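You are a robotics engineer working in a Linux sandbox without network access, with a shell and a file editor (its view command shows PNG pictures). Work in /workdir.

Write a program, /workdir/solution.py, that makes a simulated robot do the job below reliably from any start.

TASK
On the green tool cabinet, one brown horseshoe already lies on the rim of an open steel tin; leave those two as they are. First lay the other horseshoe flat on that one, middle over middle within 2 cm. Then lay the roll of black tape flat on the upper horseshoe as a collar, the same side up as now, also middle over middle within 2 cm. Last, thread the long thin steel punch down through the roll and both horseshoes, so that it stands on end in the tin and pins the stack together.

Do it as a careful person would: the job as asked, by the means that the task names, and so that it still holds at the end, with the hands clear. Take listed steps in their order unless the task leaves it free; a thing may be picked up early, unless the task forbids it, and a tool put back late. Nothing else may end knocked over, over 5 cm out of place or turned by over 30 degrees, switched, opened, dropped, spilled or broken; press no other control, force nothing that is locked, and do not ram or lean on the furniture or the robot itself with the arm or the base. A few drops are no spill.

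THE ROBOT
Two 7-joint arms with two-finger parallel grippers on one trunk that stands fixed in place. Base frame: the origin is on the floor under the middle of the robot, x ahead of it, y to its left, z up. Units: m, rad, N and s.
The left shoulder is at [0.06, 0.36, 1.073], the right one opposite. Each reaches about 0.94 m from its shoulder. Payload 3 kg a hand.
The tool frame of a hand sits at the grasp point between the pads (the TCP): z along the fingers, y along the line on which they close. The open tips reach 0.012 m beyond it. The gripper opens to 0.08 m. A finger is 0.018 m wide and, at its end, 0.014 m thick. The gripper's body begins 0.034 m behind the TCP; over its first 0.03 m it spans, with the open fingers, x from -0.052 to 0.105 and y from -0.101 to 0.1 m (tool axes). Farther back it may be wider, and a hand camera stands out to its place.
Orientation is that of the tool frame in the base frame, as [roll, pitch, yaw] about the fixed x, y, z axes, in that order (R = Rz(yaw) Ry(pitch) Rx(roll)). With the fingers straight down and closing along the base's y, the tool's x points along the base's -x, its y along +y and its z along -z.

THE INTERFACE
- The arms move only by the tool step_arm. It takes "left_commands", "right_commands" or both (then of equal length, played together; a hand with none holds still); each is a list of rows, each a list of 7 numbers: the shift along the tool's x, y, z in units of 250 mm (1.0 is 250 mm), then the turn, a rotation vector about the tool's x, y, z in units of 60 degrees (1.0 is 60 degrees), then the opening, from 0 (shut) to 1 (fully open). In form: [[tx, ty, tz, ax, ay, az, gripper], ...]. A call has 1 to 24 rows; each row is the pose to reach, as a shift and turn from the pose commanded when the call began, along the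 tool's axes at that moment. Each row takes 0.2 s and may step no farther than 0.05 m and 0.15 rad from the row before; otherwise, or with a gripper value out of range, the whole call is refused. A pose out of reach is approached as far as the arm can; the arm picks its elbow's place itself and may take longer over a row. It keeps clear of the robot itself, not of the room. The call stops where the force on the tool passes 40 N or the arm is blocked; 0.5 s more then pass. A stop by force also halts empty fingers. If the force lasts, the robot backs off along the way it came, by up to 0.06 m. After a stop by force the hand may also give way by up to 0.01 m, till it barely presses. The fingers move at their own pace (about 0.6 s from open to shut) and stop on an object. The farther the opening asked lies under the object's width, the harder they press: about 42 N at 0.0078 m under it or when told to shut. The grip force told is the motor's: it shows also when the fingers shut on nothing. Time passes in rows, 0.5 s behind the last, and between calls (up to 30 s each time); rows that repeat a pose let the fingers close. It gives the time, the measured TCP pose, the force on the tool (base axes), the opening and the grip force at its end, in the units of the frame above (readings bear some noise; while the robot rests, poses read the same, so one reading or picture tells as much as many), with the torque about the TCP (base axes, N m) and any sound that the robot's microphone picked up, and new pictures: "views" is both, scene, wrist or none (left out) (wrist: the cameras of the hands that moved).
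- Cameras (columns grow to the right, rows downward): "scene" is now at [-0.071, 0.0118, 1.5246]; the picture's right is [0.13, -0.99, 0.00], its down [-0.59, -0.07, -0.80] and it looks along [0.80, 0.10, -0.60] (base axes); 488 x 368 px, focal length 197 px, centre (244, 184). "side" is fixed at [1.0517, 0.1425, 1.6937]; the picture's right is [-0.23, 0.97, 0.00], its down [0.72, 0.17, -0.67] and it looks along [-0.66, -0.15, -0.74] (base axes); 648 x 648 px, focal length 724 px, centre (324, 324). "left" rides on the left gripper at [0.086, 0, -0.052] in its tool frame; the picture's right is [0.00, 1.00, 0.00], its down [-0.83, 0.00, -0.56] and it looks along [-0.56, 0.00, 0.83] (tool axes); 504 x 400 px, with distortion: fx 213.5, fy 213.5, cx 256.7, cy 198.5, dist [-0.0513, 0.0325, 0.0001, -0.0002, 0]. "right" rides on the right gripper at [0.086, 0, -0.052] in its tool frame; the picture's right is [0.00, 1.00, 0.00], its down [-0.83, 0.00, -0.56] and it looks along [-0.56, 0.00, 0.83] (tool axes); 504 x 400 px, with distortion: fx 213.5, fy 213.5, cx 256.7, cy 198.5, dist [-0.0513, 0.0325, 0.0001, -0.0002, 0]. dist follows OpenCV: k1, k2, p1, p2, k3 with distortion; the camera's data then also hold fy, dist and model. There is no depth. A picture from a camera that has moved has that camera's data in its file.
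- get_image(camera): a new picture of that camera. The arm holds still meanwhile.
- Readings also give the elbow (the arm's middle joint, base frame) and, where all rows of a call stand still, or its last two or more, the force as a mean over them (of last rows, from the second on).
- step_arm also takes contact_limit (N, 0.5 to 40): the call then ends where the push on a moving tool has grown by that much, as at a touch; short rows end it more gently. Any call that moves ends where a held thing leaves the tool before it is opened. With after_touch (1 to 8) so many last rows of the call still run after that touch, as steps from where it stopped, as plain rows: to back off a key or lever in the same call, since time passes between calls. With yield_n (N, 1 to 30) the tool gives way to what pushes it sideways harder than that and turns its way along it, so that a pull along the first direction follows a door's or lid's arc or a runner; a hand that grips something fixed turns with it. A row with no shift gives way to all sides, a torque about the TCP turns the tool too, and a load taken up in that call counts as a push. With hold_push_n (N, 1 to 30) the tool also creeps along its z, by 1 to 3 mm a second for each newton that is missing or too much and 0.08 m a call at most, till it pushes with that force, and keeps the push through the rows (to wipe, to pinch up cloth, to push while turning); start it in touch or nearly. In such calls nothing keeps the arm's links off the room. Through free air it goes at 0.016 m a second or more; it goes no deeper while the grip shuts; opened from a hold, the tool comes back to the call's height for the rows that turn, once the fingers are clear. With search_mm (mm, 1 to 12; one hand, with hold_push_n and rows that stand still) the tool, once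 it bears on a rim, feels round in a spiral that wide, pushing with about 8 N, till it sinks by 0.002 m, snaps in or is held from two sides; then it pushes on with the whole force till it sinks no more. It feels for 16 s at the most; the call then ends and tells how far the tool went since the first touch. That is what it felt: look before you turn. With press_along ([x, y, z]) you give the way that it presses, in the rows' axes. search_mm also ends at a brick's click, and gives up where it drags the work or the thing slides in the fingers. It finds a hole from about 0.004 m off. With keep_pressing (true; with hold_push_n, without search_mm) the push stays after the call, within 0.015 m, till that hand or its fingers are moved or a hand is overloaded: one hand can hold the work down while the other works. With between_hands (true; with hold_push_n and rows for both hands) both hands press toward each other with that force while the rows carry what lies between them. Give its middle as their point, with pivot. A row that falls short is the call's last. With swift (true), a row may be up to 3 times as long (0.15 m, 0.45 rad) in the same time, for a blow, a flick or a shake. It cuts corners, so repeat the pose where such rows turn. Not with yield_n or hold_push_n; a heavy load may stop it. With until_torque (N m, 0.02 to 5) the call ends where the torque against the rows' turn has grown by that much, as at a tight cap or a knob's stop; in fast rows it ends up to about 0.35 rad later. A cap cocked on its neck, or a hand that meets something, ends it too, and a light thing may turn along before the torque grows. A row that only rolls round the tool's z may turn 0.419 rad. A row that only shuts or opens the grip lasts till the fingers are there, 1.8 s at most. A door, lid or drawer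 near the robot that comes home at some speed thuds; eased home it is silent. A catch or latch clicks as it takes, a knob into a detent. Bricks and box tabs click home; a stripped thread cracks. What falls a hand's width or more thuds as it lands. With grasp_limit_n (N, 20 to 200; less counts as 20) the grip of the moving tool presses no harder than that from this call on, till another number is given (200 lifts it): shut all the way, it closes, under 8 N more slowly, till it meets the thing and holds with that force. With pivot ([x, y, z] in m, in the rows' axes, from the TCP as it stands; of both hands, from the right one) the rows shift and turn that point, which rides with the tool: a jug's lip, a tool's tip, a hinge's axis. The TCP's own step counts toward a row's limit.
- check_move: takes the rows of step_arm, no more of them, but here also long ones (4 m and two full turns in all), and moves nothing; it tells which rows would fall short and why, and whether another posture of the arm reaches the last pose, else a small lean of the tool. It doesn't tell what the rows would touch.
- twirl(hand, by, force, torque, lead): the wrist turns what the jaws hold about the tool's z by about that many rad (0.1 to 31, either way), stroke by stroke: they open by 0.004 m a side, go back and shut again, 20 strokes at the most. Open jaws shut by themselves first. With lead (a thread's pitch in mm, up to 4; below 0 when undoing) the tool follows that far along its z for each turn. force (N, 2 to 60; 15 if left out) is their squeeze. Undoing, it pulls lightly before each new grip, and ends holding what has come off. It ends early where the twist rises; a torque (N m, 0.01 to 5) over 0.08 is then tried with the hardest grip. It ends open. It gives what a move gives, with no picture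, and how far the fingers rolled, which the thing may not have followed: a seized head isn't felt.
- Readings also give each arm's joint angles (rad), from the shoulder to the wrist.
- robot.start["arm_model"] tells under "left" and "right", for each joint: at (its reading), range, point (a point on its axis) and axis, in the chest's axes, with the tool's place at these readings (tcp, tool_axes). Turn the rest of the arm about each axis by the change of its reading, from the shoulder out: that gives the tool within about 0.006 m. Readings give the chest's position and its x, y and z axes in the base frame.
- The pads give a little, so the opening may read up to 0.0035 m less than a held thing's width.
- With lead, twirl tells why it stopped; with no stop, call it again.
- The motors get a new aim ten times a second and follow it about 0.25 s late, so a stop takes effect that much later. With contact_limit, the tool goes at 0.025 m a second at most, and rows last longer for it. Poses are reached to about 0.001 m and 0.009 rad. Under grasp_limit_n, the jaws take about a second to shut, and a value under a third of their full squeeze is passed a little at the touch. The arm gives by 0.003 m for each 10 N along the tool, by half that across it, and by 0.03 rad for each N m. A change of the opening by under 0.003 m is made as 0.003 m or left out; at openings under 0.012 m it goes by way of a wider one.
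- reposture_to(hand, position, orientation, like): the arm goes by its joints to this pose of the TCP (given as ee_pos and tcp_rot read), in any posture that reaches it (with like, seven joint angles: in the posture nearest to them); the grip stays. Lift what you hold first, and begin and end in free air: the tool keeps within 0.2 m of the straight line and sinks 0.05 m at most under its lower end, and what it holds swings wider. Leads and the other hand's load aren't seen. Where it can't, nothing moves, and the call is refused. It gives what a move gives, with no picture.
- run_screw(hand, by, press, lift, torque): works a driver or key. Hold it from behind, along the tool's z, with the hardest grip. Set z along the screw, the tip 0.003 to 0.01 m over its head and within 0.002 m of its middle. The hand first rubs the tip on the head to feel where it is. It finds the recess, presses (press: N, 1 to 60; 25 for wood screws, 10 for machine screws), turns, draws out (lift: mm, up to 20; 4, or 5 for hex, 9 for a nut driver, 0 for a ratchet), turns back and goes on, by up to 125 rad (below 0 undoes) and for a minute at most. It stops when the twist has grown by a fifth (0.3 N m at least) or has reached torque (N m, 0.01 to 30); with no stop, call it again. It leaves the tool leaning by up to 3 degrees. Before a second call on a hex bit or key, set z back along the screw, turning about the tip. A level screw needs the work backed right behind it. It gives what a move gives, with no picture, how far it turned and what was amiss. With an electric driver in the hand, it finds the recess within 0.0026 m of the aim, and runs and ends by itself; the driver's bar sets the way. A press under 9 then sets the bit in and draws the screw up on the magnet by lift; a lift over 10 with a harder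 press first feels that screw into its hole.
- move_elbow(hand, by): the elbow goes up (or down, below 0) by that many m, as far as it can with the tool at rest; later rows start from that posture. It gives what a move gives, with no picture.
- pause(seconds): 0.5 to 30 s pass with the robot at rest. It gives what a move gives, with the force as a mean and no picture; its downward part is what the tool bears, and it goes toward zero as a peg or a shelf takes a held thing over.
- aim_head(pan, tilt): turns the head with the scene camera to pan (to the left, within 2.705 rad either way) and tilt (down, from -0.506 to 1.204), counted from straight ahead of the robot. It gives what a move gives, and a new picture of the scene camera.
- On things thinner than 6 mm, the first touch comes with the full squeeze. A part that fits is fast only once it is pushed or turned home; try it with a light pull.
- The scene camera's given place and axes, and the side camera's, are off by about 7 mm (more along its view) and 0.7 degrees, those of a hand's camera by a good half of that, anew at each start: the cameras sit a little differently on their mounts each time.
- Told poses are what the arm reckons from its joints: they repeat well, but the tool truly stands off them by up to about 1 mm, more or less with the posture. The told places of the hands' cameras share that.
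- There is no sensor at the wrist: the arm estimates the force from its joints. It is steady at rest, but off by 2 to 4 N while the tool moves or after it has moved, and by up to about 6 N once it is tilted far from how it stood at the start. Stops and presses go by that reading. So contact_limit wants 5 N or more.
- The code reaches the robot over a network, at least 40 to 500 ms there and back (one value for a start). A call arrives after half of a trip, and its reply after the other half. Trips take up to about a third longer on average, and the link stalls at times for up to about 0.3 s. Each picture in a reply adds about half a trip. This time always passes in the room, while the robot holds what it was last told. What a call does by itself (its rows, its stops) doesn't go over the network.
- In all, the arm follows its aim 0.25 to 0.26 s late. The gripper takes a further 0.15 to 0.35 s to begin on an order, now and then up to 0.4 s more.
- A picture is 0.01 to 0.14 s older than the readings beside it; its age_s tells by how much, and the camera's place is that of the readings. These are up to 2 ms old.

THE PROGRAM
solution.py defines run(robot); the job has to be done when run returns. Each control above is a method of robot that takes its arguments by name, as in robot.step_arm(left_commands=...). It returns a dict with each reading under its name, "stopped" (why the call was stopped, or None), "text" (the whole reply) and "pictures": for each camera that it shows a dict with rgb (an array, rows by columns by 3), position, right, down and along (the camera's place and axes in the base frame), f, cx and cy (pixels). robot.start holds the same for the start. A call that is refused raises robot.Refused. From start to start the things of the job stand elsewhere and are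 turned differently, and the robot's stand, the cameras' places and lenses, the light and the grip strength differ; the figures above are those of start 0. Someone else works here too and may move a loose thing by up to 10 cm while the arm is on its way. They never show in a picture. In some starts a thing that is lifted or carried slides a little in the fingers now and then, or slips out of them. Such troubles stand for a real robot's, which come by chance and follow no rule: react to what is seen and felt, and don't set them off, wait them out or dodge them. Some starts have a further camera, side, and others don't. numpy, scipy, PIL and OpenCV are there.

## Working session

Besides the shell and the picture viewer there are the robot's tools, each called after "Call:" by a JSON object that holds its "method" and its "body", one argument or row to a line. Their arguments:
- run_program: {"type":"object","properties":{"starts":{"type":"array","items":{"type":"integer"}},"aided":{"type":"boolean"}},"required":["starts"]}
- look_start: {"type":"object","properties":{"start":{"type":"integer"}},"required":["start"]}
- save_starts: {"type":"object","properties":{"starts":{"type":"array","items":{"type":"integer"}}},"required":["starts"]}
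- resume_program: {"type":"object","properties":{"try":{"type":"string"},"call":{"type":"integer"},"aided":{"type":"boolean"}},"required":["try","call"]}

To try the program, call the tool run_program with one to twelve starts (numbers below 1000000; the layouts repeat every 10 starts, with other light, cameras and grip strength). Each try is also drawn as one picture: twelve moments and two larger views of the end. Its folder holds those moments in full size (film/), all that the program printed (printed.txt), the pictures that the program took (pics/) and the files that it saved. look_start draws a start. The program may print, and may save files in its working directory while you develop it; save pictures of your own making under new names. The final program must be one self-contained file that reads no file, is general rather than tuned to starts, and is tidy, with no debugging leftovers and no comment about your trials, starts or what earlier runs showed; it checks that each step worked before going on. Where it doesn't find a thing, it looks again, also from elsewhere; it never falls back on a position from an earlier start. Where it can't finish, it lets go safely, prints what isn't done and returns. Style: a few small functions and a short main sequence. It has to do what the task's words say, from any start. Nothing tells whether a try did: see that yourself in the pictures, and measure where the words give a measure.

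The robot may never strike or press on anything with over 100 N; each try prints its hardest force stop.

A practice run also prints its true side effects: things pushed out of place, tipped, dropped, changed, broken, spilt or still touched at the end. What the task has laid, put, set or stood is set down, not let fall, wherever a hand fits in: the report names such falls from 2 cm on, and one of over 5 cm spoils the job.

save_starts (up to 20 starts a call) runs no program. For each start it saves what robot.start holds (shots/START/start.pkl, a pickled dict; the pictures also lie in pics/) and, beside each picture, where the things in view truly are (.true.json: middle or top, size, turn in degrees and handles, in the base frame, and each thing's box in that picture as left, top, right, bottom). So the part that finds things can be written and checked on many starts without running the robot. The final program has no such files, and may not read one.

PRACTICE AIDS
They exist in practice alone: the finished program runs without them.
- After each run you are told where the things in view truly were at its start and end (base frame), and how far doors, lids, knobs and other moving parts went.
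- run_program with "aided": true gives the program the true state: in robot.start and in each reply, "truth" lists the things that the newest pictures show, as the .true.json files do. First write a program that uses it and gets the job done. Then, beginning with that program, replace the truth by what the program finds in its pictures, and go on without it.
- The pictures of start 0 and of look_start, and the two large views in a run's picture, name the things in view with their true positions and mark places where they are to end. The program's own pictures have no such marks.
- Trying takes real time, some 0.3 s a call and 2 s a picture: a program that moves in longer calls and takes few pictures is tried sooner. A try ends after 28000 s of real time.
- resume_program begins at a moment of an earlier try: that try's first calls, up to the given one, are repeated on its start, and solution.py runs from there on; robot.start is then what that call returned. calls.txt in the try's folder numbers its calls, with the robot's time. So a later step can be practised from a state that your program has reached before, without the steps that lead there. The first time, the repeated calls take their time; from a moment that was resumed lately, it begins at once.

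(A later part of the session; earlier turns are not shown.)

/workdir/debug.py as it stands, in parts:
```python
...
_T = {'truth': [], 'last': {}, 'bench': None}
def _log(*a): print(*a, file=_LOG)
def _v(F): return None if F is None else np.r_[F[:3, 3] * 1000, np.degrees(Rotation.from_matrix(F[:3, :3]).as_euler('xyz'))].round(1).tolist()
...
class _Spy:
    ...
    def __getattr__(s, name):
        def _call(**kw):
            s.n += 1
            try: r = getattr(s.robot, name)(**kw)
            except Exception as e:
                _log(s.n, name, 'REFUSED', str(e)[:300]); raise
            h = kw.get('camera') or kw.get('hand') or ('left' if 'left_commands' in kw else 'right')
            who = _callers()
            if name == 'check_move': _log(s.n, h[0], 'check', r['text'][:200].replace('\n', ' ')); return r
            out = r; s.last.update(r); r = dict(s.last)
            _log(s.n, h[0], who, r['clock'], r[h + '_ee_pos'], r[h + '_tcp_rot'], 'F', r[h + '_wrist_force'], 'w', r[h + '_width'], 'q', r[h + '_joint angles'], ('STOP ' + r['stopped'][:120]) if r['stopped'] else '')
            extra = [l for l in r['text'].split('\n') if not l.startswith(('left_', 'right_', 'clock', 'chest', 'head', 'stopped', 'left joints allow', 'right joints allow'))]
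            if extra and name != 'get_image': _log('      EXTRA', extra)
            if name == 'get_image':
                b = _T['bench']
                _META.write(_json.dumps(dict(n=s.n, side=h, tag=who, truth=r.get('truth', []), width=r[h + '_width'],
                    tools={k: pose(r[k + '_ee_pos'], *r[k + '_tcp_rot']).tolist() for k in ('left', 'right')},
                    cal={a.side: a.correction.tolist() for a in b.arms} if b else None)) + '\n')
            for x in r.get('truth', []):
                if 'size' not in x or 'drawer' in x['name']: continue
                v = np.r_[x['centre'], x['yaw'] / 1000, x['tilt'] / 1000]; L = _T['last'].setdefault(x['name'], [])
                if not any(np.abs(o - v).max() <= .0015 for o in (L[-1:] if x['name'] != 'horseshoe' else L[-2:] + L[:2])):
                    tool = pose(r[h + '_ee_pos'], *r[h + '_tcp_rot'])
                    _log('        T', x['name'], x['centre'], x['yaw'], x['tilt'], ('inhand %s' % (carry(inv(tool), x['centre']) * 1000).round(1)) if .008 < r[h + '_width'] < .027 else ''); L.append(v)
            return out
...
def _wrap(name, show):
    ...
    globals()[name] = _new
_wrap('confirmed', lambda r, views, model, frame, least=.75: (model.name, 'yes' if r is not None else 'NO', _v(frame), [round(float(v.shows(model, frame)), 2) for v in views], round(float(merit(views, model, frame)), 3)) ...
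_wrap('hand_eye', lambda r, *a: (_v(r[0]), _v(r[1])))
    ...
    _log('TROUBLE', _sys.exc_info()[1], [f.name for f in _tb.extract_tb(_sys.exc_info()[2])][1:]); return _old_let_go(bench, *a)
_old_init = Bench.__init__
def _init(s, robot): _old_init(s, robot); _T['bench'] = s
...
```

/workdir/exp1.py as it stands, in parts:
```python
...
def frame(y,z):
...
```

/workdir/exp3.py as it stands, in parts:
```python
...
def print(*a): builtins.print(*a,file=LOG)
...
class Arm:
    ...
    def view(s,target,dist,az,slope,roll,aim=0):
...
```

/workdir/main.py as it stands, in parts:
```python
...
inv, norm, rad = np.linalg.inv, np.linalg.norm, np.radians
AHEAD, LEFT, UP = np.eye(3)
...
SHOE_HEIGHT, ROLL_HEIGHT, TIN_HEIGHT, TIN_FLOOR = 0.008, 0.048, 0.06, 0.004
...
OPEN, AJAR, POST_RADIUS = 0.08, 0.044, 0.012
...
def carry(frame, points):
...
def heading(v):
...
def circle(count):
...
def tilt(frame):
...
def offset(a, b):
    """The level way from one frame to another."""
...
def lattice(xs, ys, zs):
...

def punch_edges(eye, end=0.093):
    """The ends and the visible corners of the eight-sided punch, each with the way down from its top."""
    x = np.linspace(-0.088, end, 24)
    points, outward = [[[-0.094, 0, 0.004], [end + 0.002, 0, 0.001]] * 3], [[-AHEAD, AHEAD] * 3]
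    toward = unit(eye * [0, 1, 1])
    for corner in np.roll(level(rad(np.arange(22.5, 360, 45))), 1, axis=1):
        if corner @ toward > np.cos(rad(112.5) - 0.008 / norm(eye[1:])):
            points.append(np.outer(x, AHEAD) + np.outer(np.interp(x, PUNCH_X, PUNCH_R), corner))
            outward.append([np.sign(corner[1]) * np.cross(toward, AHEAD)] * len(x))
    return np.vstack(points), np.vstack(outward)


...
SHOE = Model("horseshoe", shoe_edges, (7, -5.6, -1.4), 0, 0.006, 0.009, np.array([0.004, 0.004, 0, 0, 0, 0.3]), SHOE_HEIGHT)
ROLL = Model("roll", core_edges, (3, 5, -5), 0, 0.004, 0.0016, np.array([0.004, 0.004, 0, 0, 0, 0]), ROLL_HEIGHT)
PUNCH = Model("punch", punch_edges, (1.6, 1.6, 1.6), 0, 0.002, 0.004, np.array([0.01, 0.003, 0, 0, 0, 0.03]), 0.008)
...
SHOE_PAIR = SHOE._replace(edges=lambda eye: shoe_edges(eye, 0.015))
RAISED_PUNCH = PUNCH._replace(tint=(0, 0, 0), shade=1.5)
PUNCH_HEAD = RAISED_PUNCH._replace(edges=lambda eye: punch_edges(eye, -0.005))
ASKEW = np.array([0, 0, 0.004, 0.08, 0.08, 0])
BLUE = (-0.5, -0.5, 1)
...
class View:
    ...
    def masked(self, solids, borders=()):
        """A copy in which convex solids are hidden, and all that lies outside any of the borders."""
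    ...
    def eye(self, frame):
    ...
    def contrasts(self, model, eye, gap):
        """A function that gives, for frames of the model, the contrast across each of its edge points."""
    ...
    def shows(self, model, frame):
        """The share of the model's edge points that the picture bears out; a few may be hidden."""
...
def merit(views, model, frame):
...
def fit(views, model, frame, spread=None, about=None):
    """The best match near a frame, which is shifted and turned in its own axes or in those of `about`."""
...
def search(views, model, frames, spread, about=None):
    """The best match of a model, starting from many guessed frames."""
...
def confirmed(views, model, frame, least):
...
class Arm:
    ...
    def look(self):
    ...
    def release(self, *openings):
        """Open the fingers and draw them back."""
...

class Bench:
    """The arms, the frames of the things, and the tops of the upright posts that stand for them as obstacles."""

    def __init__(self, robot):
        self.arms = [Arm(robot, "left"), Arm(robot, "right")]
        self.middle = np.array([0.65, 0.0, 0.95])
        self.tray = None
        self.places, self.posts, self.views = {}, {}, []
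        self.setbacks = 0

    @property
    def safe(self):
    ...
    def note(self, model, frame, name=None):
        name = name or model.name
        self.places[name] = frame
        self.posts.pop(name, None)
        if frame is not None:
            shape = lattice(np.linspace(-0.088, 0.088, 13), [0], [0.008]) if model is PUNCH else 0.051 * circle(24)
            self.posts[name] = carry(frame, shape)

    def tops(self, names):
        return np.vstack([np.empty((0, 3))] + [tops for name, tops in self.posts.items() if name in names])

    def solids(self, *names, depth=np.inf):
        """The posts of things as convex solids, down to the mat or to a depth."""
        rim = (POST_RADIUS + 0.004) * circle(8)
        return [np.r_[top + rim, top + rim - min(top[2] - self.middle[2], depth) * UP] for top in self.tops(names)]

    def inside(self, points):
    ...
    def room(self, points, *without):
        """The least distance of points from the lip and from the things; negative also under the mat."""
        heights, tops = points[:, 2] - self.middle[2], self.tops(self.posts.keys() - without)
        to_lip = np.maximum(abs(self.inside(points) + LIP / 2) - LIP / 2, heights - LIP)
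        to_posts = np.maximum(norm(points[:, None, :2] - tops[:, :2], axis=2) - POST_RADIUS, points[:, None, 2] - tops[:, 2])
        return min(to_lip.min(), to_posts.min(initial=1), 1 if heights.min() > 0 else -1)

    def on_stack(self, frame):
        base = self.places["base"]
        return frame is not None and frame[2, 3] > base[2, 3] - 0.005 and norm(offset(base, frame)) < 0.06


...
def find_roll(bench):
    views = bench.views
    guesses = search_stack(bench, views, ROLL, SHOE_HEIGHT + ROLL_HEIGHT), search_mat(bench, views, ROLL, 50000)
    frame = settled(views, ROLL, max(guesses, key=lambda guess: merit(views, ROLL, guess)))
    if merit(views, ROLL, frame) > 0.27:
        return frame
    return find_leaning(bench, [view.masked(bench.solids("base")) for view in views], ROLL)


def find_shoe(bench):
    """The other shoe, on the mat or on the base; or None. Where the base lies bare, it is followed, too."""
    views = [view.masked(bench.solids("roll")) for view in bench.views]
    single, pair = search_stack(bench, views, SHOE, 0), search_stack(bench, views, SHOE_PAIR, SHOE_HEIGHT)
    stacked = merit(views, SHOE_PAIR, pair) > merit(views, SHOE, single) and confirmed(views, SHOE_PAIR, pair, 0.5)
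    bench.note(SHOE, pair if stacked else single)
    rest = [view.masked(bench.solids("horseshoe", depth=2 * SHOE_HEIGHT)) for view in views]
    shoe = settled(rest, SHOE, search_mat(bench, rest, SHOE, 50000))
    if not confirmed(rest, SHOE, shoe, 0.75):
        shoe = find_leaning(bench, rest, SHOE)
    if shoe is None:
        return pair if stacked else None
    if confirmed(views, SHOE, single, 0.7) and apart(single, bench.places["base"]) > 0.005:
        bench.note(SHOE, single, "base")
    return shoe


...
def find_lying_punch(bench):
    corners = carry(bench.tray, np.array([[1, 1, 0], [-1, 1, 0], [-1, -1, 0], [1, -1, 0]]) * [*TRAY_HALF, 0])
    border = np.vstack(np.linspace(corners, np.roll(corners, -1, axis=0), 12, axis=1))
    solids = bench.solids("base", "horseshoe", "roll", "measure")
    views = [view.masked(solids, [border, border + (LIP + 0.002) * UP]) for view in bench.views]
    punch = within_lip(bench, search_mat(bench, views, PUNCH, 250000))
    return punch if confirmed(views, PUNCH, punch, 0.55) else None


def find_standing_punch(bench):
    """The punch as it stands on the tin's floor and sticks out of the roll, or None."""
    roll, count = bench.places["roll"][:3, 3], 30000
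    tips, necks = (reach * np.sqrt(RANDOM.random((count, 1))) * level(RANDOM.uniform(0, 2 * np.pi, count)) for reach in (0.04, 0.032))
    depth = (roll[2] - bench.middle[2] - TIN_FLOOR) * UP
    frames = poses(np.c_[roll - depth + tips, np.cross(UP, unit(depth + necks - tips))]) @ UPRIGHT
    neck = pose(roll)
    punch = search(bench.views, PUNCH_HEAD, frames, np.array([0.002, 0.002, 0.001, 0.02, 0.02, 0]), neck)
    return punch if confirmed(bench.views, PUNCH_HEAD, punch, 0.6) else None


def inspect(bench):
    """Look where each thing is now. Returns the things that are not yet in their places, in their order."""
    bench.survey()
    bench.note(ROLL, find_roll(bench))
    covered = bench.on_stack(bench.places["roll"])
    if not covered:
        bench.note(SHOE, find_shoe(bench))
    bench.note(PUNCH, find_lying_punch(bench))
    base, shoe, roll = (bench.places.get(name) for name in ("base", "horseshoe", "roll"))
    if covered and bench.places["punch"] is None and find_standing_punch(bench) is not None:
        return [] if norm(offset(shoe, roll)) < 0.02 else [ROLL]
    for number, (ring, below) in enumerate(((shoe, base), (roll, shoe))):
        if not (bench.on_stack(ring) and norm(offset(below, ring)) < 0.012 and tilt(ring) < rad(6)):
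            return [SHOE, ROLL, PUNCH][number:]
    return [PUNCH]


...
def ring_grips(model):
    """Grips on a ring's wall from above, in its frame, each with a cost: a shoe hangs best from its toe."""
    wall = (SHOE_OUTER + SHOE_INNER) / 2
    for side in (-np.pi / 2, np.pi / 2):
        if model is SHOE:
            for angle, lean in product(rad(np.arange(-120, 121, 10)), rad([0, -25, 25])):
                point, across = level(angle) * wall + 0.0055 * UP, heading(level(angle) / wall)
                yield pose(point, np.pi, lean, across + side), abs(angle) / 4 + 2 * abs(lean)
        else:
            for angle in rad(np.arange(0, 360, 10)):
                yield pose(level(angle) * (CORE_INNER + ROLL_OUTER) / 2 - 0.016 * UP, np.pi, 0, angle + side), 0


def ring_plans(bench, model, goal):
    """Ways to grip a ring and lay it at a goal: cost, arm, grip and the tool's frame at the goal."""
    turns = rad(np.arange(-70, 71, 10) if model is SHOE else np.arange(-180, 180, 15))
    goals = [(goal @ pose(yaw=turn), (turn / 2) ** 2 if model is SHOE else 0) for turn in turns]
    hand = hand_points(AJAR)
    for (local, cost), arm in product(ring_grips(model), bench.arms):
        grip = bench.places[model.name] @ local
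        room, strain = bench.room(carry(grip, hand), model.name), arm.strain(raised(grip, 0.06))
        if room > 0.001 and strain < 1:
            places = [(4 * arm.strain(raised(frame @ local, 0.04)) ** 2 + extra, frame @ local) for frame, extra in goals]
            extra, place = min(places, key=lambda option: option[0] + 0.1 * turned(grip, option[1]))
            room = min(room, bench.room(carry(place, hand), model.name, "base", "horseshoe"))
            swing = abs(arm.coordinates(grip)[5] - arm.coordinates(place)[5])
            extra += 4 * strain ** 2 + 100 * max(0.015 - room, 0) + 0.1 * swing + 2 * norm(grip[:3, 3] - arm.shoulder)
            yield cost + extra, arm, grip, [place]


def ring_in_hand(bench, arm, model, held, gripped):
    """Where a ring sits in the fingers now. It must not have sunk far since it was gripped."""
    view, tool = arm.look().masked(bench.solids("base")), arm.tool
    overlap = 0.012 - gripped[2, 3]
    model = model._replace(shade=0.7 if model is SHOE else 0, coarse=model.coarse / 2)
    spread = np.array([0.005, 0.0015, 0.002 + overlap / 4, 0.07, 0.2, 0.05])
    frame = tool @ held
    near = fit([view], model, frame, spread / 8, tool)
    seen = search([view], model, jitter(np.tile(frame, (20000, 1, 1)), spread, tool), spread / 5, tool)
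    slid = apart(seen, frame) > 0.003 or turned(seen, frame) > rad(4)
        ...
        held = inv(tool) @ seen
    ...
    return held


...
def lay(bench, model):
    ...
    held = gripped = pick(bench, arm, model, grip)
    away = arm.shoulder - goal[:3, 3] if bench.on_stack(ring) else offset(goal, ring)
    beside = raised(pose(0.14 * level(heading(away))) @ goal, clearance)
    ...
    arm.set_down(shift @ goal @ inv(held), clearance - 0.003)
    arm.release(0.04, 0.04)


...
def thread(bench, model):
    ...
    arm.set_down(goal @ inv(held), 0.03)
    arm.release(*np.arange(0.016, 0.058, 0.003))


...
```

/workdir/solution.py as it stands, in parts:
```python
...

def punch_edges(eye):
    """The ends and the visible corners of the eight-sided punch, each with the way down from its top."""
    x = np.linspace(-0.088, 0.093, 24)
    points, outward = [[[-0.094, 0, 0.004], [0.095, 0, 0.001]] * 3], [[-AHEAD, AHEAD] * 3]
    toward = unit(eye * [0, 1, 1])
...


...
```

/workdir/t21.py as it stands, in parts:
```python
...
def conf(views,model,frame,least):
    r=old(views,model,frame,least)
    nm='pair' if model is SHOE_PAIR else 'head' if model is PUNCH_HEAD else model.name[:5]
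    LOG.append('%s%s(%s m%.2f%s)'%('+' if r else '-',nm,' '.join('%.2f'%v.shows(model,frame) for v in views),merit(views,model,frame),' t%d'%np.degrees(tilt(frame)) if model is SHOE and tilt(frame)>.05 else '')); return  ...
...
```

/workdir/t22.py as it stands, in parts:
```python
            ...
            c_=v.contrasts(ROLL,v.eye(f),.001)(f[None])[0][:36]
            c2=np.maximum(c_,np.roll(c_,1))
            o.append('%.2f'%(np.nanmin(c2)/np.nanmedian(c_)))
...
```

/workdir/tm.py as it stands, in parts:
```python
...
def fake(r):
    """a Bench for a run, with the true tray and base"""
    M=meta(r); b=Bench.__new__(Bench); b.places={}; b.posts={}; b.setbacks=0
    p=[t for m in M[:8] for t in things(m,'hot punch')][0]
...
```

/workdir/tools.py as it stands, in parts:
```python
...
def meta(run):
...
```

```bash
cd /workdir && sed -i 's/c2=np.maximum(c_,np.roll(c_,1))/c2=c_/' t22.py && python t22.py '00[78]*' | cut -c1-150 && python - <<'E'
s=open('/workdir/main.py').read()
def rep(a,b):
    global s
    assert s.count(a)==1,(s.count(a),a)
    s=s.replace(a,b)
a=s.index("def find_standing_punch"); b=s.index("def inspect")
s=s[:a]+'''def pierced(view, roll):
    """Whether something sticks out of the roll, so that it cuts a gap into the bright ring of the core."""
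    roll = fit([view], ROLL, roll)
    contrast = view.contrasts(ROLL, view.eye(roll), 0.001)(roll[None])[0, :36]
    contrast = contrast[np.isfinite(contrast)]
    return len(contrast) > 18 and contrast.min() < 0.27 * np.median(contrast)


'''+s[b:]
rep('''    if covered and bench.places["punch"] is None and find_standing_punch(bench) is not None:
''','''    if covered and bench.places["punch"] is None and any(pierced(view, roll) for view in bench.views):
''')
rep("def punch_edges(eye, end=0.093):","def punch_edges(eye):")
rep("np.linspace(-0.088, end, 24)","np.linspace(-0.088, 0.093, 24)")
rep("[end + 0.002, 0, 0.001]","[0.095, 0, 0.001]")
rep("PUNCH_HEAD = RAISED_PUNCH._replace(edges=lambda eye: punch_edges(eye, -0.005))\n","")
rep("    return punch if confirmed(views, PUNCH, punch, 0.55) else None","    return punch if confirmed(views, PUNCH, punch, 0.62) else None")
rep('''    stacked = merit(views, SHOE_PAIR, pair) > merit(views, SHOE, single) and confirmed(views, SHOE_PAIR, pair, 0.5)
    bench.note(SHOE, pair if stacked else single)
    rest = [view.masked(bench.solids("horseshoe", depth=2 * SHOE_HEIGHT)) for view in views]
''','''    expected = bench.on_stack(bench.places["horseshoe"])
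    stacked = merit(views, SHOE_PAIR, pair) > (0.7 if expected else 1) * merit(views, SHOE, single)
    rest = [view.masked(bench.solids(posts(SHOE, pair if stacked else single), 2 * SHOE_HEIGHT)) for view in views]
''')
rep("        return pair if stacked else None\n","        return pair if stacked and confirmed(views, SHOE_PAIR, pair, 0.5) else None\n")
rep('''        if frame is not None:
            shape = lattice(np.linspace(-0.088, 0.088, 13), [0], [0.008]) if model is PUNCH else 0.051 * circle(24)
            self.posts[name] = carry(frame, shape)

    def tops(self, names):
''','''        if frame is not None:
            self.posts[name] = posts(model, frame)

    def tops(self, *names):
''')
rep('''    def solids(self, *names, depth=np.inf):
        """The posts of things as convex solids, down to the mat or to a depth."""
        rim = (POST_RADIUS + 0.004) * circle(8)
        return [np.r_[top + rim, top + rim - min(top[2] - self.middle[2], depth) * UP] for top in self.tops(names)]
''','''    def solids(self, tops, depth=np.inf):
        """Posts as convex solids, down to the mat or to a depth."""
        rim = (POST_RADIUS + 0.004) * circle(8)
        return [np.r_[top + rim, top + rim - min(top[2] - self.middle[2], depth) * UP] for top in tops]
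''')
rep("self.tops(self.posts.keys() - without)","self.tops(*(self.posts.keys() - without))")
rep('''class Bench:
    """The arms, the frames of the things, and the tops of the upright posts that stand for them as obstacles."""
''','''def posts(model, frame):
    """The tops of the upright posts that stand for a thing as an obstacle."""
    return carry(frame, lattice(np.linspace(-0.088, 0.088, 13), [0], [0.008]) if model is PUNCH else 0.051 * circle(24))


class Bench:
    """The arms, and the frames and posts of the things; "base" is the shoe that lies on the tin."""
''')
rep("self.places, self.posts, self.views = {}, {}, []",'self.places, self.posts, self.views = dict.fromkeys(["base", "horseshoe", "roll", "punch"]), {}, []')
rep('bench.solids("base")) for view in views], ROLL)','bench.solids(bench.tops("base"))) for view in views], ROLL)')
rep('bench.solids("roll")','bench.solids(bench.tops("roll"))')
rep('bench.solids("base", "horseshoe", "roll", "measure")','bench.solids(bench.tops("base", "horseshoe", "roll", "measure"))')
rep('arm.look().masked(bench.solids("base"))','arm.look().masked(bench.solids(bench.tops("base")))')
rep('''    covered = bench.on_stack(bench.places["roll"])
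''','''    covered = bench.on_stack(bench.places["roll"]) and bench.on_stack(bench.places["horseshoe"])
''')
rep('bench.places.get(name) for','bench.places[name] for')
rep('''    away = arm.shoulder - goal''','''    bench.note(model, None)
    away = arm.shoulder - goal''')
rep('''    arm.release(0.04, 0.04)
''','''    bench.note(model, shift @ goal)
    arm.release(0.04, 0.04)
''')
rep("(turn / 2) ** 2 if model is SHOE","turn ** 2 / 2 if model is SHOE")
open('/workdir/main.py','w').write(s)

d=open('/workdir/debug.py').read()
a=d.index("_wrap('confirmed'"); b=d.index("_old_init")
d=d[:a]+'''def _w(F): return None if F is None else np.r_[F[:3, 3] * 1000, np.degrees([tilt(F), heading(F[:3, 0])])].round().astype(int).tolist()
_wrap('confirmed', lambda r, views, model, frame, least: (model.name, 'yes' if r else 'NO', _w(frame), [round(float(v.shows(model, frame)), 2) for v in views], round(float(merit(views, model, frame)), 3)))
_wrap('hand_eye', lambda r, *a: (_v(r[0]), _v(r[1])))
_wrap('inspect', lambda r, bench: ([m.name for m in r], {k: _w(f) for k, f in bench.places.items()}))
_wrap('drift', lambda r, *a: (r * 1000).round(1).tolist())
_wrap('ring_in_hand', lambda r, bench, arm, model, held, gripped: (_v(r), 'same' if r is held else 'SLID from %s' % _v(held)))
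_wrap('punch_in_hand', lambda r, bench, arm, held, *a: (_v(r), 'KEPT' if r is held else ''))
_wrap('choose', lambda r, *a: (r[0].side, _v(r[1]), _v(r[2][-1])))
_old_recover = recover
def recover(bench, arm):
    e = _sys.exc_info()[1]
    if e is not _T.get('e'): _log('TROUBLE', e, [f.name for f in _tb.extract_tb(_sys.exc_info()[2]) if f.name not in ('_new', 'require')][1:])
    _T['e'] = e
    return _old_recover(bench, arm)
'''+d[b:]
d=d.replace("for o in (L[-1:] if x['name'] != 'horseshoe' else L[-2:] + L[:2])):","for o in L):").replace("L.append(v)","L.append(v); _k = 2 if x['name'] == 'horseshoe' else 1\n                    while len(L) > _k: L.pop(0 if _k == 1 else int(np.argmin([np.abs(o - v)[:3].max() if abs(o[2] - v[2]) < .003 or abs(o[2] - 1.024) > .003 else 9 for o in L[:-1]])))")
open('/workdir/debug.py','w').write(d)
E
sed -i 's/b.places={}/b.places=dict.fromkeys(["base","horseshoe","roll","punch"])/' tm.py; sed -i "s/ else 'head' if model is PUNCH_HEAD//" t21.py; python t21.py 008_start25 | cut -c1-160; cat main.py debug.py > solution.py
```

```text
20 lies 0.58/0.52 0.53/0.54 | STANDS -0.18/-0.81
21 lies | STANDS
21 lies 0.56/0.68 0.62/0.40 0.56/0.43 0.59/0.38 0.45/0.60 0.54/0.45 0.52/0.44 0.61/0.68 | STANDS -0.41/-0.17 -0.12/-0.64 -0.37/-1.44
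22 lies 0.59/0.63 0.59/0.63 | STANDS -0.06/-0.24 -0.10/0.02 -0.03/-0.02 -0.05/-0.05 -0.16/-0.03
23 lies | STANDS
24 lies 0.69/0.60 0.72/0.64 | STANDS -0.14/-0.37
25 lies 0.53/0.47 0.50/0.56 | STANDS -0.05/-1.22 0.01/-0.53 -0.03/-1.44 -0.11/-0.87 -0.04/-1.15 0.01/-1.33 -0.06/-1.75
26 lies 0.78/-0.20 0.64/0.48 0.75/-0.23 | STANDS -0.34/-0.40 -0.47/-0.51 -0.72/-0.25 -0.28/-0.61 -0.53/-0.41 -0.71/-0.41
27 lies 0.51/0.39 0.59/0.55 | STANDS -0.68/-0.50 -0.30/-0.45 -0.37/-0.47 -0.35/-0.39 -0.52/-0.43 -0.46/-0.54 -0.54/-0.37
28 lies 0.59/0.75 0.54/0.61 0.69/0.53 0.65/0.74 | STANDS 0.06/0.55
29 lies | STANDS
25 34 hrp S[-1 -1  0] P[-1  1  0] +horse(1.00 1.00 m0.62) +horse(1.00 1.00 m0.58) +punch(0.99 1.00 m0.79) 4s
25 56 hrp S[ 2 -2  0] P[0 1 0] -horse(0.23 0.43 m0.16) -horse(0.15 0.59 m0.14 t29) +pair(0.84 0.74 m0.38) +punch(0.98 1.00 m0.82) 5s
25 92 rp S[2 0 8] P[0 1 0] -horse(0.23 0.33 m0.12) -horse(0.39 0.28 m0.17 t43) +pair(0.88 0.92 m0.44) +punch(0.90 0.99 m0.77) 5s
25 121 hrp S[3 3 0] P[-1  1  0] -horse(0.41 0.33 m0.17 t6) -horse(0.36 0.29 m0.17 t70) +pair(0.68 0.71 m0.36) +punch(1.00 1.00 m0.79) 7s
25 147 hrp S[3 3 0] P[-2  1  0] +punch(0.98 0.98 m0.77) 3s
25 178 DONE S[3 3 0] -punch(0.27 0.16 m0.11) 3s
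```

```bash
cd /workdir && python - <<'E'
s=open('/workdir/main.py').read()
def rep(a,b):
    global s
    assert s.count(a)==1,(s.count(a),a)
    s=s.replace(a,b)
rep("contrast.min() < 0.27 *","contrast.min() < 0.2 *")
rep('''    if covered and bench.places["punch"] is None and any(pierced(view, roll) for view in bench.views):
''','''    if covered and bench.places["punch"] is None and sum(pierced(view, roll) for view in bench.views) + bench.threaded >= 2:
''')
rep("        self.setbacks = 0\n\n    @property","        self.setbacks, self.threaded = 0, False\n\n    @property")
rep('''    arm.release(*np.arange''','''    bench.threaded = True
    arm.release(*np.arange''')
rep('''        base = self.places["base"]
        return frame is not None and frame[2, 3] > base[2, 3] - 0.005 and norm(offset(base, frame)) < 0.06
''','''        return frame is not None and frame[2, 3] - 0.06 * np.sin(tilt(frame)) > self.places["base"][2, 3] - 0.015
''')
rep('''    if model is SHOE:
        bench.note(SHOE, shift @ below, "base")
''','''    for name in ("base", "horseshoe"):
        if bench.places[name] is not None:
            bench.note(SHOE, shift @ bench.places[name], name)
''')
open('/workdir/main.py','w').write(s)
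E
sed -i 's/b.setbacks=0/b.setbacks=0; b.threaded=False/' tm.py; cat main.py debug.py > solution.py
cat > summ.py <<'E'
"""one-line verdicts from the logs of runs"""
import sys,glob,re,json,numpy as np
for r in [r for a in sys.argv[1:] for r in sorted(glob.glob('runs/'+a),key=lambda r:int(r.split('start')[1]))]:
    L=open(r+'/log.txt').read().split('\n'); M=[json.loads(l) for l in open(r+'/meta.jsonl')]
    T={}
    for m in M:
        for n in ('horseshoe','duct tape','hot punch','offcut tin'):
            t=sorted([t for t in m['truth'] if t['name']==n],key=lambda t:t['centre'][2])
            if len(t)==(2 if n=='horseshoe' else 1): T[n]=t
    ring=lambda t: np.array(t['centre'][:2])-.0065*np.array([-np.sin(np.radians(t['yaw'])),np.cos(np.radians(t['yaw']))])
    lo,up=T['horseshoe']; roll=T['duct tape'][0]; p=T['hot punch'][0]; d=lambda a,b:1000*np.linalg.norm(np.subtract(a[:2],b[:2]))
    ev=[]; n=0
    for l in L:
        if re.match(r'\d+ ',l): n=int(l.split()[0])
        if l.startswith('TROUBLE'): ev.append('%d:%s@%s'%(n,l[8:l.index('[')].strip()[:26],'/'.join(eval(l[l.index('['):])[:2])))
        if 'SLID' in l: ev.append('%d:slid'%n)
        if '* drift' in l and re.search(r'[1-9]',l.split('cpu')[0]): ev.append('%d:drift'%n)
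        if 'REFUSED' in l: ev.append('%d:REFUSED'%n)
    arms=''.join(l.split("'")[1][0] for l in L if '* choose' in l)
    print(r[5:],open(r+'/printed.txt').read().strip()[:8],arms,'shoe %.0f/%.0f z%.3f roll %.0f z%.3f punch %.0f z%.3f lean %d'%(d(ring(lo),ring(up)),d(lo['centre'],up['centre']),up['centre'][2],d(roll['centre'],ring(up)),roll['centre'][2],d(p['centre'],T['offcut tin'][0]['centre']),p['centre'][2],p['tilt']),*ev)
E
```

```text
(no output)
```

Call:
{"method": "run_program", "body": {
  "starts": [21,23,25,28,29,30,32,34],
  "aided": true
}}

```text
start 21: the program ran to its end; ended at 229 s after 107 calls; force stops 0; side effects: none; picture: runs/009_start21/film.png
truly, at the start (base frame, m): horseshoe middle [0.644, -0.228, 0.964], turned -70.0 degrees; horseshoe middle [0.735, 0.019, 1.024], turned 114.0 degrees; duct tape middle [0.79, 0.171, 0.984], turned -71.0 degrees; hot punch middle [0.555, 0.03, 0.968], turned -90.0 degrees; offcut tin middle [0.742, 0.022, 0.99], turned 114.0 degrees
truly, at the end (base frame, m): horseshoe middle [0.736, 0.019, 1.032], turned 104.0 degrees; horseshoe middle [0.735, 0.019, 1.024], turned 114.0 degrees; duct tape middle [0.744, 0.021, 1.06], turned -80.0 degrees; hot punch middle [0.765, 0.033, 1.057], turned -33.0 degrees; offcut tin middle [0.742, 0.022, 0.99], turned 114.0 degrees
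truly, parts that move: top tool cabinet drawer slides from 0 (shut) to 375 (open) mm: 0 at the start, 0 to 0 on the way, 0 at the end; second tool cabinet drawer slides from 0 (shut) to 375 (open) mm: 0 at the start, 0 to 0 on the way, 0 at the end; third tool cabinet drawer slides from 0 (shut) to 375 (open) mm: 0 at the start, 0 to 0 on the way, 0 at the end; fourth tool cabinet drawer slides from 0 (shut) to 375 (open) mm: 0 at the start, 0 to 0 on the way, 0 at the end
Done: the horseshoes and the roll are stacked, and the punch stands in the tin.

start 23: the program ran to its end; ended at 239 s after 128 calls; force stops 0; side effects: none; picture: runs/009_start23/film.png
truly, at the start (base frame, m): horseshoe middle [0.709, -0.171, 0.964], turned -15.0 degrees; horseshoe middle [0.734, 0.016, 1.024], turned 70.0 degrees; duct tape middle [0.812, 0.204, 0.984], turned 168.0 degrees; hot punch middle [0.555, 0.03, 0.968], turned -90.0 degrees; offcut tin middle [0.741, 0.013, 0.99], turned 70.0 degrees; tape measure middle [0.819, -0.19, 0.993], turned -90.0 degrees
truly, at the end (base frame, m): horseshoe middle [0.734, 0.018, 1.032], turned 71.0 degrees; horseshoe middle [0.734, 0.016, 1.024], turned 70.0 degrees; duct tape middle [0.746, 0.015, 1.06], turned 157.0 degrees; hot punch middle [0.767, 0.026, 1.057], turned -33.0 degrees; offcut tin middle [0.741, 0.013, 0.99], turned 70.0 degrees
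truly, parts that move: top tool cabinet drawer slides from 0 (shut) to 375 (open) mm: 0 at the start, 0 to 0 on the way, 0 at the end; second tool cabinet drawer slides from 0 (shut) to 375 (open) mm: 0 at the start, 0 to 0 on the way, 0 at the end; third tool cabinet drawer slides from 0 (shut) to 375 (open) mm: 0 at the start, 0 to 0 on the way, 0 at the end; fourth tool cabinet drawer slides from 0 (shut) to 375 (open) mm: 0 at the start, 0 to 0 on the way, 0 at the end
Done: the horseshoes and the roll are stacked, and the punch stands in the tin.

start 25: the program ran to its end; ended at 325 s after 166 calls; force stops 0; side effects: none; picture: runs/009_start25/film.png
truly, at the start (base frame, m): horseshoe middle [0.705, -0.229, 0.964], turned -8.0 degrees; horseshoe middle [0.744, -0.012, 1.024], turned 172.0 degrees; duct tape middle [0.78, 0.151, 0.984], turned 28.0 degrees; hot punch middle [0.555, -0.02, 0.968], turned -90.0 degrees; offcut tin middle [0.745, -0.004, 0.99], turned 172.0 degrees; tape measure middle [0.819, -0.24, 0.993], turned -90.0 degrees; top tool cabinet drawer middle [0.581, -0.02, 0.872], slid to 0.0 (shut 0.0, open 0.375)
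truly, at the end (base frame, m): horseshoe middle [0.74, -0.008, 1.032], turned 142.0 degrees; horseshoe middle [0.744, -0.012, 1.024], turned 172.0 degrees; duct tape middle [0.747, -0.004, 1.06], turned 20.0 degrees; hot punch middle [0.753, -0.023, 1.055], turned -27.0 degrees; offcut tin middle [0.745, -0.004, 0.99], turned 172.0 degrees
truly, parts that move: top tool cabinet drawer slides from 0 (shut) to 375 (open) mm: 0 at the start, 0 to 0 on the way, 0 at the end; second tool cabinet drawer slides from 0 (shut) to 375 (open) mm: 0 at the start, 0 to 0 on the way, 0 at the end; third tool cabinet drawer slides from 0 (shut) to 375 (open) mm: 0 at the start, 0 to 0 on the way, 0 at the end; fourth tool cabinet drawer slides from 0 (shut) to 375 (open) mm: 0 at the start, 0 to 0 on the way, 0 at the end
Done: the horseshoes and the roll are stacked, and the punch stands in the tin.

start 28: the program ran to its end; ended at 205 s after 106 calls; force stops 0; side effects: none; picture: runs/009_start28/film.png
truly, at the start (base frame, m): horseshoe middle [0.645, -0.127, 0.964], turned 161.0 degrees; horseshoe middle [0.679, 0.018, 1.024], turned 149.0 degrees; duct tape middle [0.697, 0.218, 0.984], turned 17.0 degrees; hot punch middle [0.505, 0.03, 0.968], turned -90.0 degrees; offcut tin middle [0.683, 0.025, 0.99], turned 149.0 degrees; top tool cabinet drawer middle [0.531, 0.03, 0.872], slid to 0.0 (shut 0.0, open 0.375)
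truly, at the end (base frame, m): horseshoe middle [0.676, 0.017, 1.032], turned 140.0 degrees; horseshoe middle [0.679, 0.018, 1.024], turned 149.0 degrees; duct tape middle [0.681, 0.023, 1.06], turned 18.0 degrees; hot punch middle [0.703, 0.034, 1.057], turned -35.0 degrees; offcut tin middle [0.683, 0.025, 0.99], turned 149.0 degrees; tape measure middle [0.769, -0.19, 0.993], turned -90.0 degrees
truly, parts that move: top tool cabinet drawer slides from 0 (shut) to 375 (open) mm: 0 at the start, 0 to 0 on the way, 0 at the end; second tool cabinet drawer slides from 0 (shut) to 375 (open) mm: 0 at the start, 0 to 0 on the way, 0 at the end; third tool cabinet drawer slides from 0 (shut) to 375 (open) mm: 0 at the start, 0 to 0 on the way, 0 at the end; fourth tool cabinet drawer slides from 0 (shut) to 375 (open) mm: 0 at the start, 0 to 0 on the way, 0 at the end
Done: the horseshoes and the roll are stacked, and the punch stands in the tin.

start 29: the program ran to its end; ended at 277 s after 119 calls; force stops 0; side effects: none; picture: runs/009_start29/film.png
truly, at the start (base frame, m): horseshoe middle [0.538, -0.154, 0.964], turned -46.0 degrees; horseshoe middle [0.668, 0.08, 1.024], turned -90.0 degrees; duct tape middle [0.759, 0.347, 0.984], turned 123.0 degrees; hot punch middle [0.505, 0.08, 0.968], turned -90.0 degrees; offcut tin middle [0.66, 0.08, 0.99], turned -90.0 degrees; top tool cabinet drawer middle [0.531, 0.08, 0.872], slid to 0.0 (shut 0.0, open 0.375)
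truly, at the end (base frame, m): horseshoe middle [0.667, 0.082, 1.032], turned -69.0 degrees; horseshoe middle [0.668, 0.08, 1.024], turned -90.0 degrees; duct tape middle [0.66, 0.079, 1.06], turned 117.0 degrees; hot punch middle [0.681, 0.092, 1.058], turned -32.0 degrees; offcut tin middle [0.66, 0.08, 0.99], turned -90.0 degrees; tape measure middle [0.769, -0.14, 0.993], turned -90.0 degrees
truly, parts that move: top tool cabinet drawer slides from 0 (shut) to 375 (open) mm: 0 at the start, 0 to 0 on the way, 0 at the end; second tool cabinet drawer slides from 0 (shut) to 375 (open) mm: 0 at the start, 0 to 0 on the way, 0 at the end; third tool cabinet drawer slides from 0 (shut) to 375 (open) mm: 0 at the start, 0 to 0 on the way, 0 at the end; fourth tool cabinet drawer slides from 0 (shut) to 375 (open) mm: 0 at the start, 0 to 0 on the way, 0 at the end
Done: the horseshoes and the roll are stacked, and the punch stands in the tin.

start 30: the program ran to its end; ended at 204 s after 108 calls; force stops 0; side effects: none; picture: runs/009_start30/film.png
truly, at the start (base frame, m): horseshoe middle [0.516, -0.129, 0.964], turned 40.0 degrees; horseshoe middle [0.686, -0.004, 1.024], turned 22.0 degrees; duct tape middle [0.658, 0.248, 0.984], turned -96.0 degrees; hot punch middle [0.555, 0.08, 0.968], turned -90.0 degrees; offcut tin middle [0.689, -0.011, 0.99], turned 22.0 degrees
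truly, at the end (base frame, m): horseshoe middle [0.685, -0.006, 1.032], turned 43.0 degrees; horseshoe middle [0.686, -0.004, 1.024], turned 22.0 degrees; duct tape middle [0.69, -0.01, 1.06], turned -97.0 degrees; hot punch middle [0.712, 0.001, 1.057], turned -37.0 degrees; offcut tin middle [0.689, -0.011, 0.99], turned 22.0 degrees
truly, parts that move: top tool cabinet drawer slides from 0 (shut) to 375 (open) mm: 0 at the start, 0 to 0 on the way, 0 at the end; second tool cabinet drawer slides from 0 (shut) to 375 (open) mm: 0 at the start, 0 to 0 on the way, 0 at the end; third tool cabinet drawer slides from 0 (shut) to 375 (open) mm: 0 at the start, 0 to 0 on the way, 0 at the end; fourth tool cabinet drawer slides from 0 (shut) to 375 (open) mm: 0 at the start, 0 to 0 on the way, 0 at the end
Done: the horseshoes and the roll are stacked, and the punch stands in the tin.

start 32: the program ran to its end; ended at 222 s after 107 calls; force stops 0; side effects: none; picture: runs/009_start32/film.png
truly, at the start (base frame, m): horseshoe middle [0.479, -0.176, 0.964], turned 43.0 degrees; horseshoe middle [0.634, -0.043, 1.024], turned -96.0 degrees; duct tape middle [0.642, 0.285, 0.984], turned -124.0 degrees; hot punch middle [0.505, 0.08, 0.968], turned -90.0 degrees; offcut tin middle [0.626, -0.042, 0.99], turned -96.0 degrees; tape measure middle [0.769, -0.14, 0.993], turned -90.0 degrees; top tool cabinet drawer middle [0.531, 0.08, 0.872], slid to 0.0 (shut 0.0, open 0.375)
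truly, at the end (base frame, m): horseshoe middle [0.633, -0.043, 1.032], turned -83.0 degrees; horseshoe middle [0.634, -0.043, 1.024], turned -95.0 degrees; duct tape middle [0.628, -0.042, 1.06], turned -121.0 degrees; hot punch middle [0.651, -0.035, 1.058], turned -43.0 degrees; offcut tin middle [0.626, -0.042, 0.99], turned -95.0 degrees; tape measure middle [0.769, -0.14, 0.993], turned -90.0 degrees
truly, parts that move: top tool cabinet drawer slides from 0 (shut) to 375 (open) mm: 0 at the start, 0 to 0 on the way, 0 at the end; second tool cabinet drawer slides from 0 (shut) to 375 (open) mm: 0 at the start, 0 to 0 on the way, 0 at the end; third tool cabinet drawer slides from 0 (shut) to 375 (open) mm: 0 at the start, 0 to 0 on the way, 0 at the end; fourth tool cabinet drawer slides from 0 (shut) to 375 (open) mm: 0 at the start, 0 to 0 on the way, 0 at the end
Done: the horseshoes and the roll are stacked, and the punch stands in the tin.

start 34: the program ran to its end; ended at 264 s after 128 calls; force stops 0; side effects: none; picture: runs/009_start34/film.png
truly, at the start (base frame, m): horseshoe middle [0.467, -0.159, 0.964], turned 106.0 degrees; horseshoe middle [0.687, 0.044, 1.024], turned -86.0 degrees; duct tape middle [0.479, 0.335, 0.984], turned 49.0 degrees; hot punch middle [0.505, 0.08, 0.968], turned -90.0 degrees; offcut tin middle [0.679, 0.044, 0.99], turned -86.0 degrees; tape measure middle [0.769, -0.14, 0.993], turned -90.0 degrees
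truly, at the end (base frame, m): horseshoe middle [0.689, 0.038, 1.032], turned -107.0 degrees; horseshoe middle [0.687, 0.044, 1.024], turned -86.0 degrees; duct tape middle [0.682, 0.045, 1.06], turned -1.0 degrees; hot punch middle [0.704, 0.057, 1.058], turned -34.0 degrees; offcut tin middle [0.679, 0.044, 0.99], turned -86.0 degrees; tape measure middle [0.769, -0.14, 0.993], turned -90.0 degrees
truly, parts that move: top tool cabinet drawer slides from 0 (shut) to 375 (open) mm: 0 at the start, 0 to 0 on the way, 0 at the end; second tool cabinet drawer slides from 0 (shut) to 375 (open) mm: 0 at the start, 0 to 0 on the way, 0 at the end; third tool cabinet drawer slides from 0 (shut) to 375 (open) mm: 0 at the start, 0 to 0 on the way, 0 at the end; fourth tool cabinet drawer slides from 0 (shut) to 375 (open) mm: 0 at the start, 0 to 0 on the way, 0 at the end
Done: the horseshoes and the roll are stacked, and the punch stands in the tin.
```

```bash
cd /workdir && python summ.py '009*'
```

```text
009_start21 Done: th rll shoe 2/1 z1.032 roll 2 z1.060 punch 25 z1.057 lean 12 44:slid
009_start23 Done: th rrll shoe 2/2 z1.032 roll 6 z1.060 punch 29 z1.057 lean 12 44:it is sliding out of the f@lay/ring_in_hand 66:slid
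009_start25 Done: th rlrrrrl shoe 3/6 z1.032 roll 3 z1.060 punch 21 z1.055 lean 18 44:slid 86:it has moved@thread/pick 101:it has moved@thread/pick 116:it has moved@thread/pick 131:it has moved@thread/pick
009_start28 Done: th rll shoe 3/3 z1.032 roll 1 z1.060 punch 22 z1.057 lean 12
009_start29 Done: th llll shoe 1/2 z1.032 roll 1 z1.060 punch 24 z1.058 lean 11 44:slid 62:it has moved@lay/pick 80:slid
009_start30 Done: th lll shoe 1/2 z1.032 roll 1 z1.060 punch 26 z1.057 lean 12 45:slid
009_start32 Done: th rll shoe 2/1 z1.032 roll 2 z1.060 punch 26 z1.058 lean 12 45:slid
009_start34 Done: th rrll shoe 4/6 z1.032 roll 5 z1.060 punch 28 z1.058 lean 11 44:it is sliding out of the f@lay/ring_in_hand 92:slid
```

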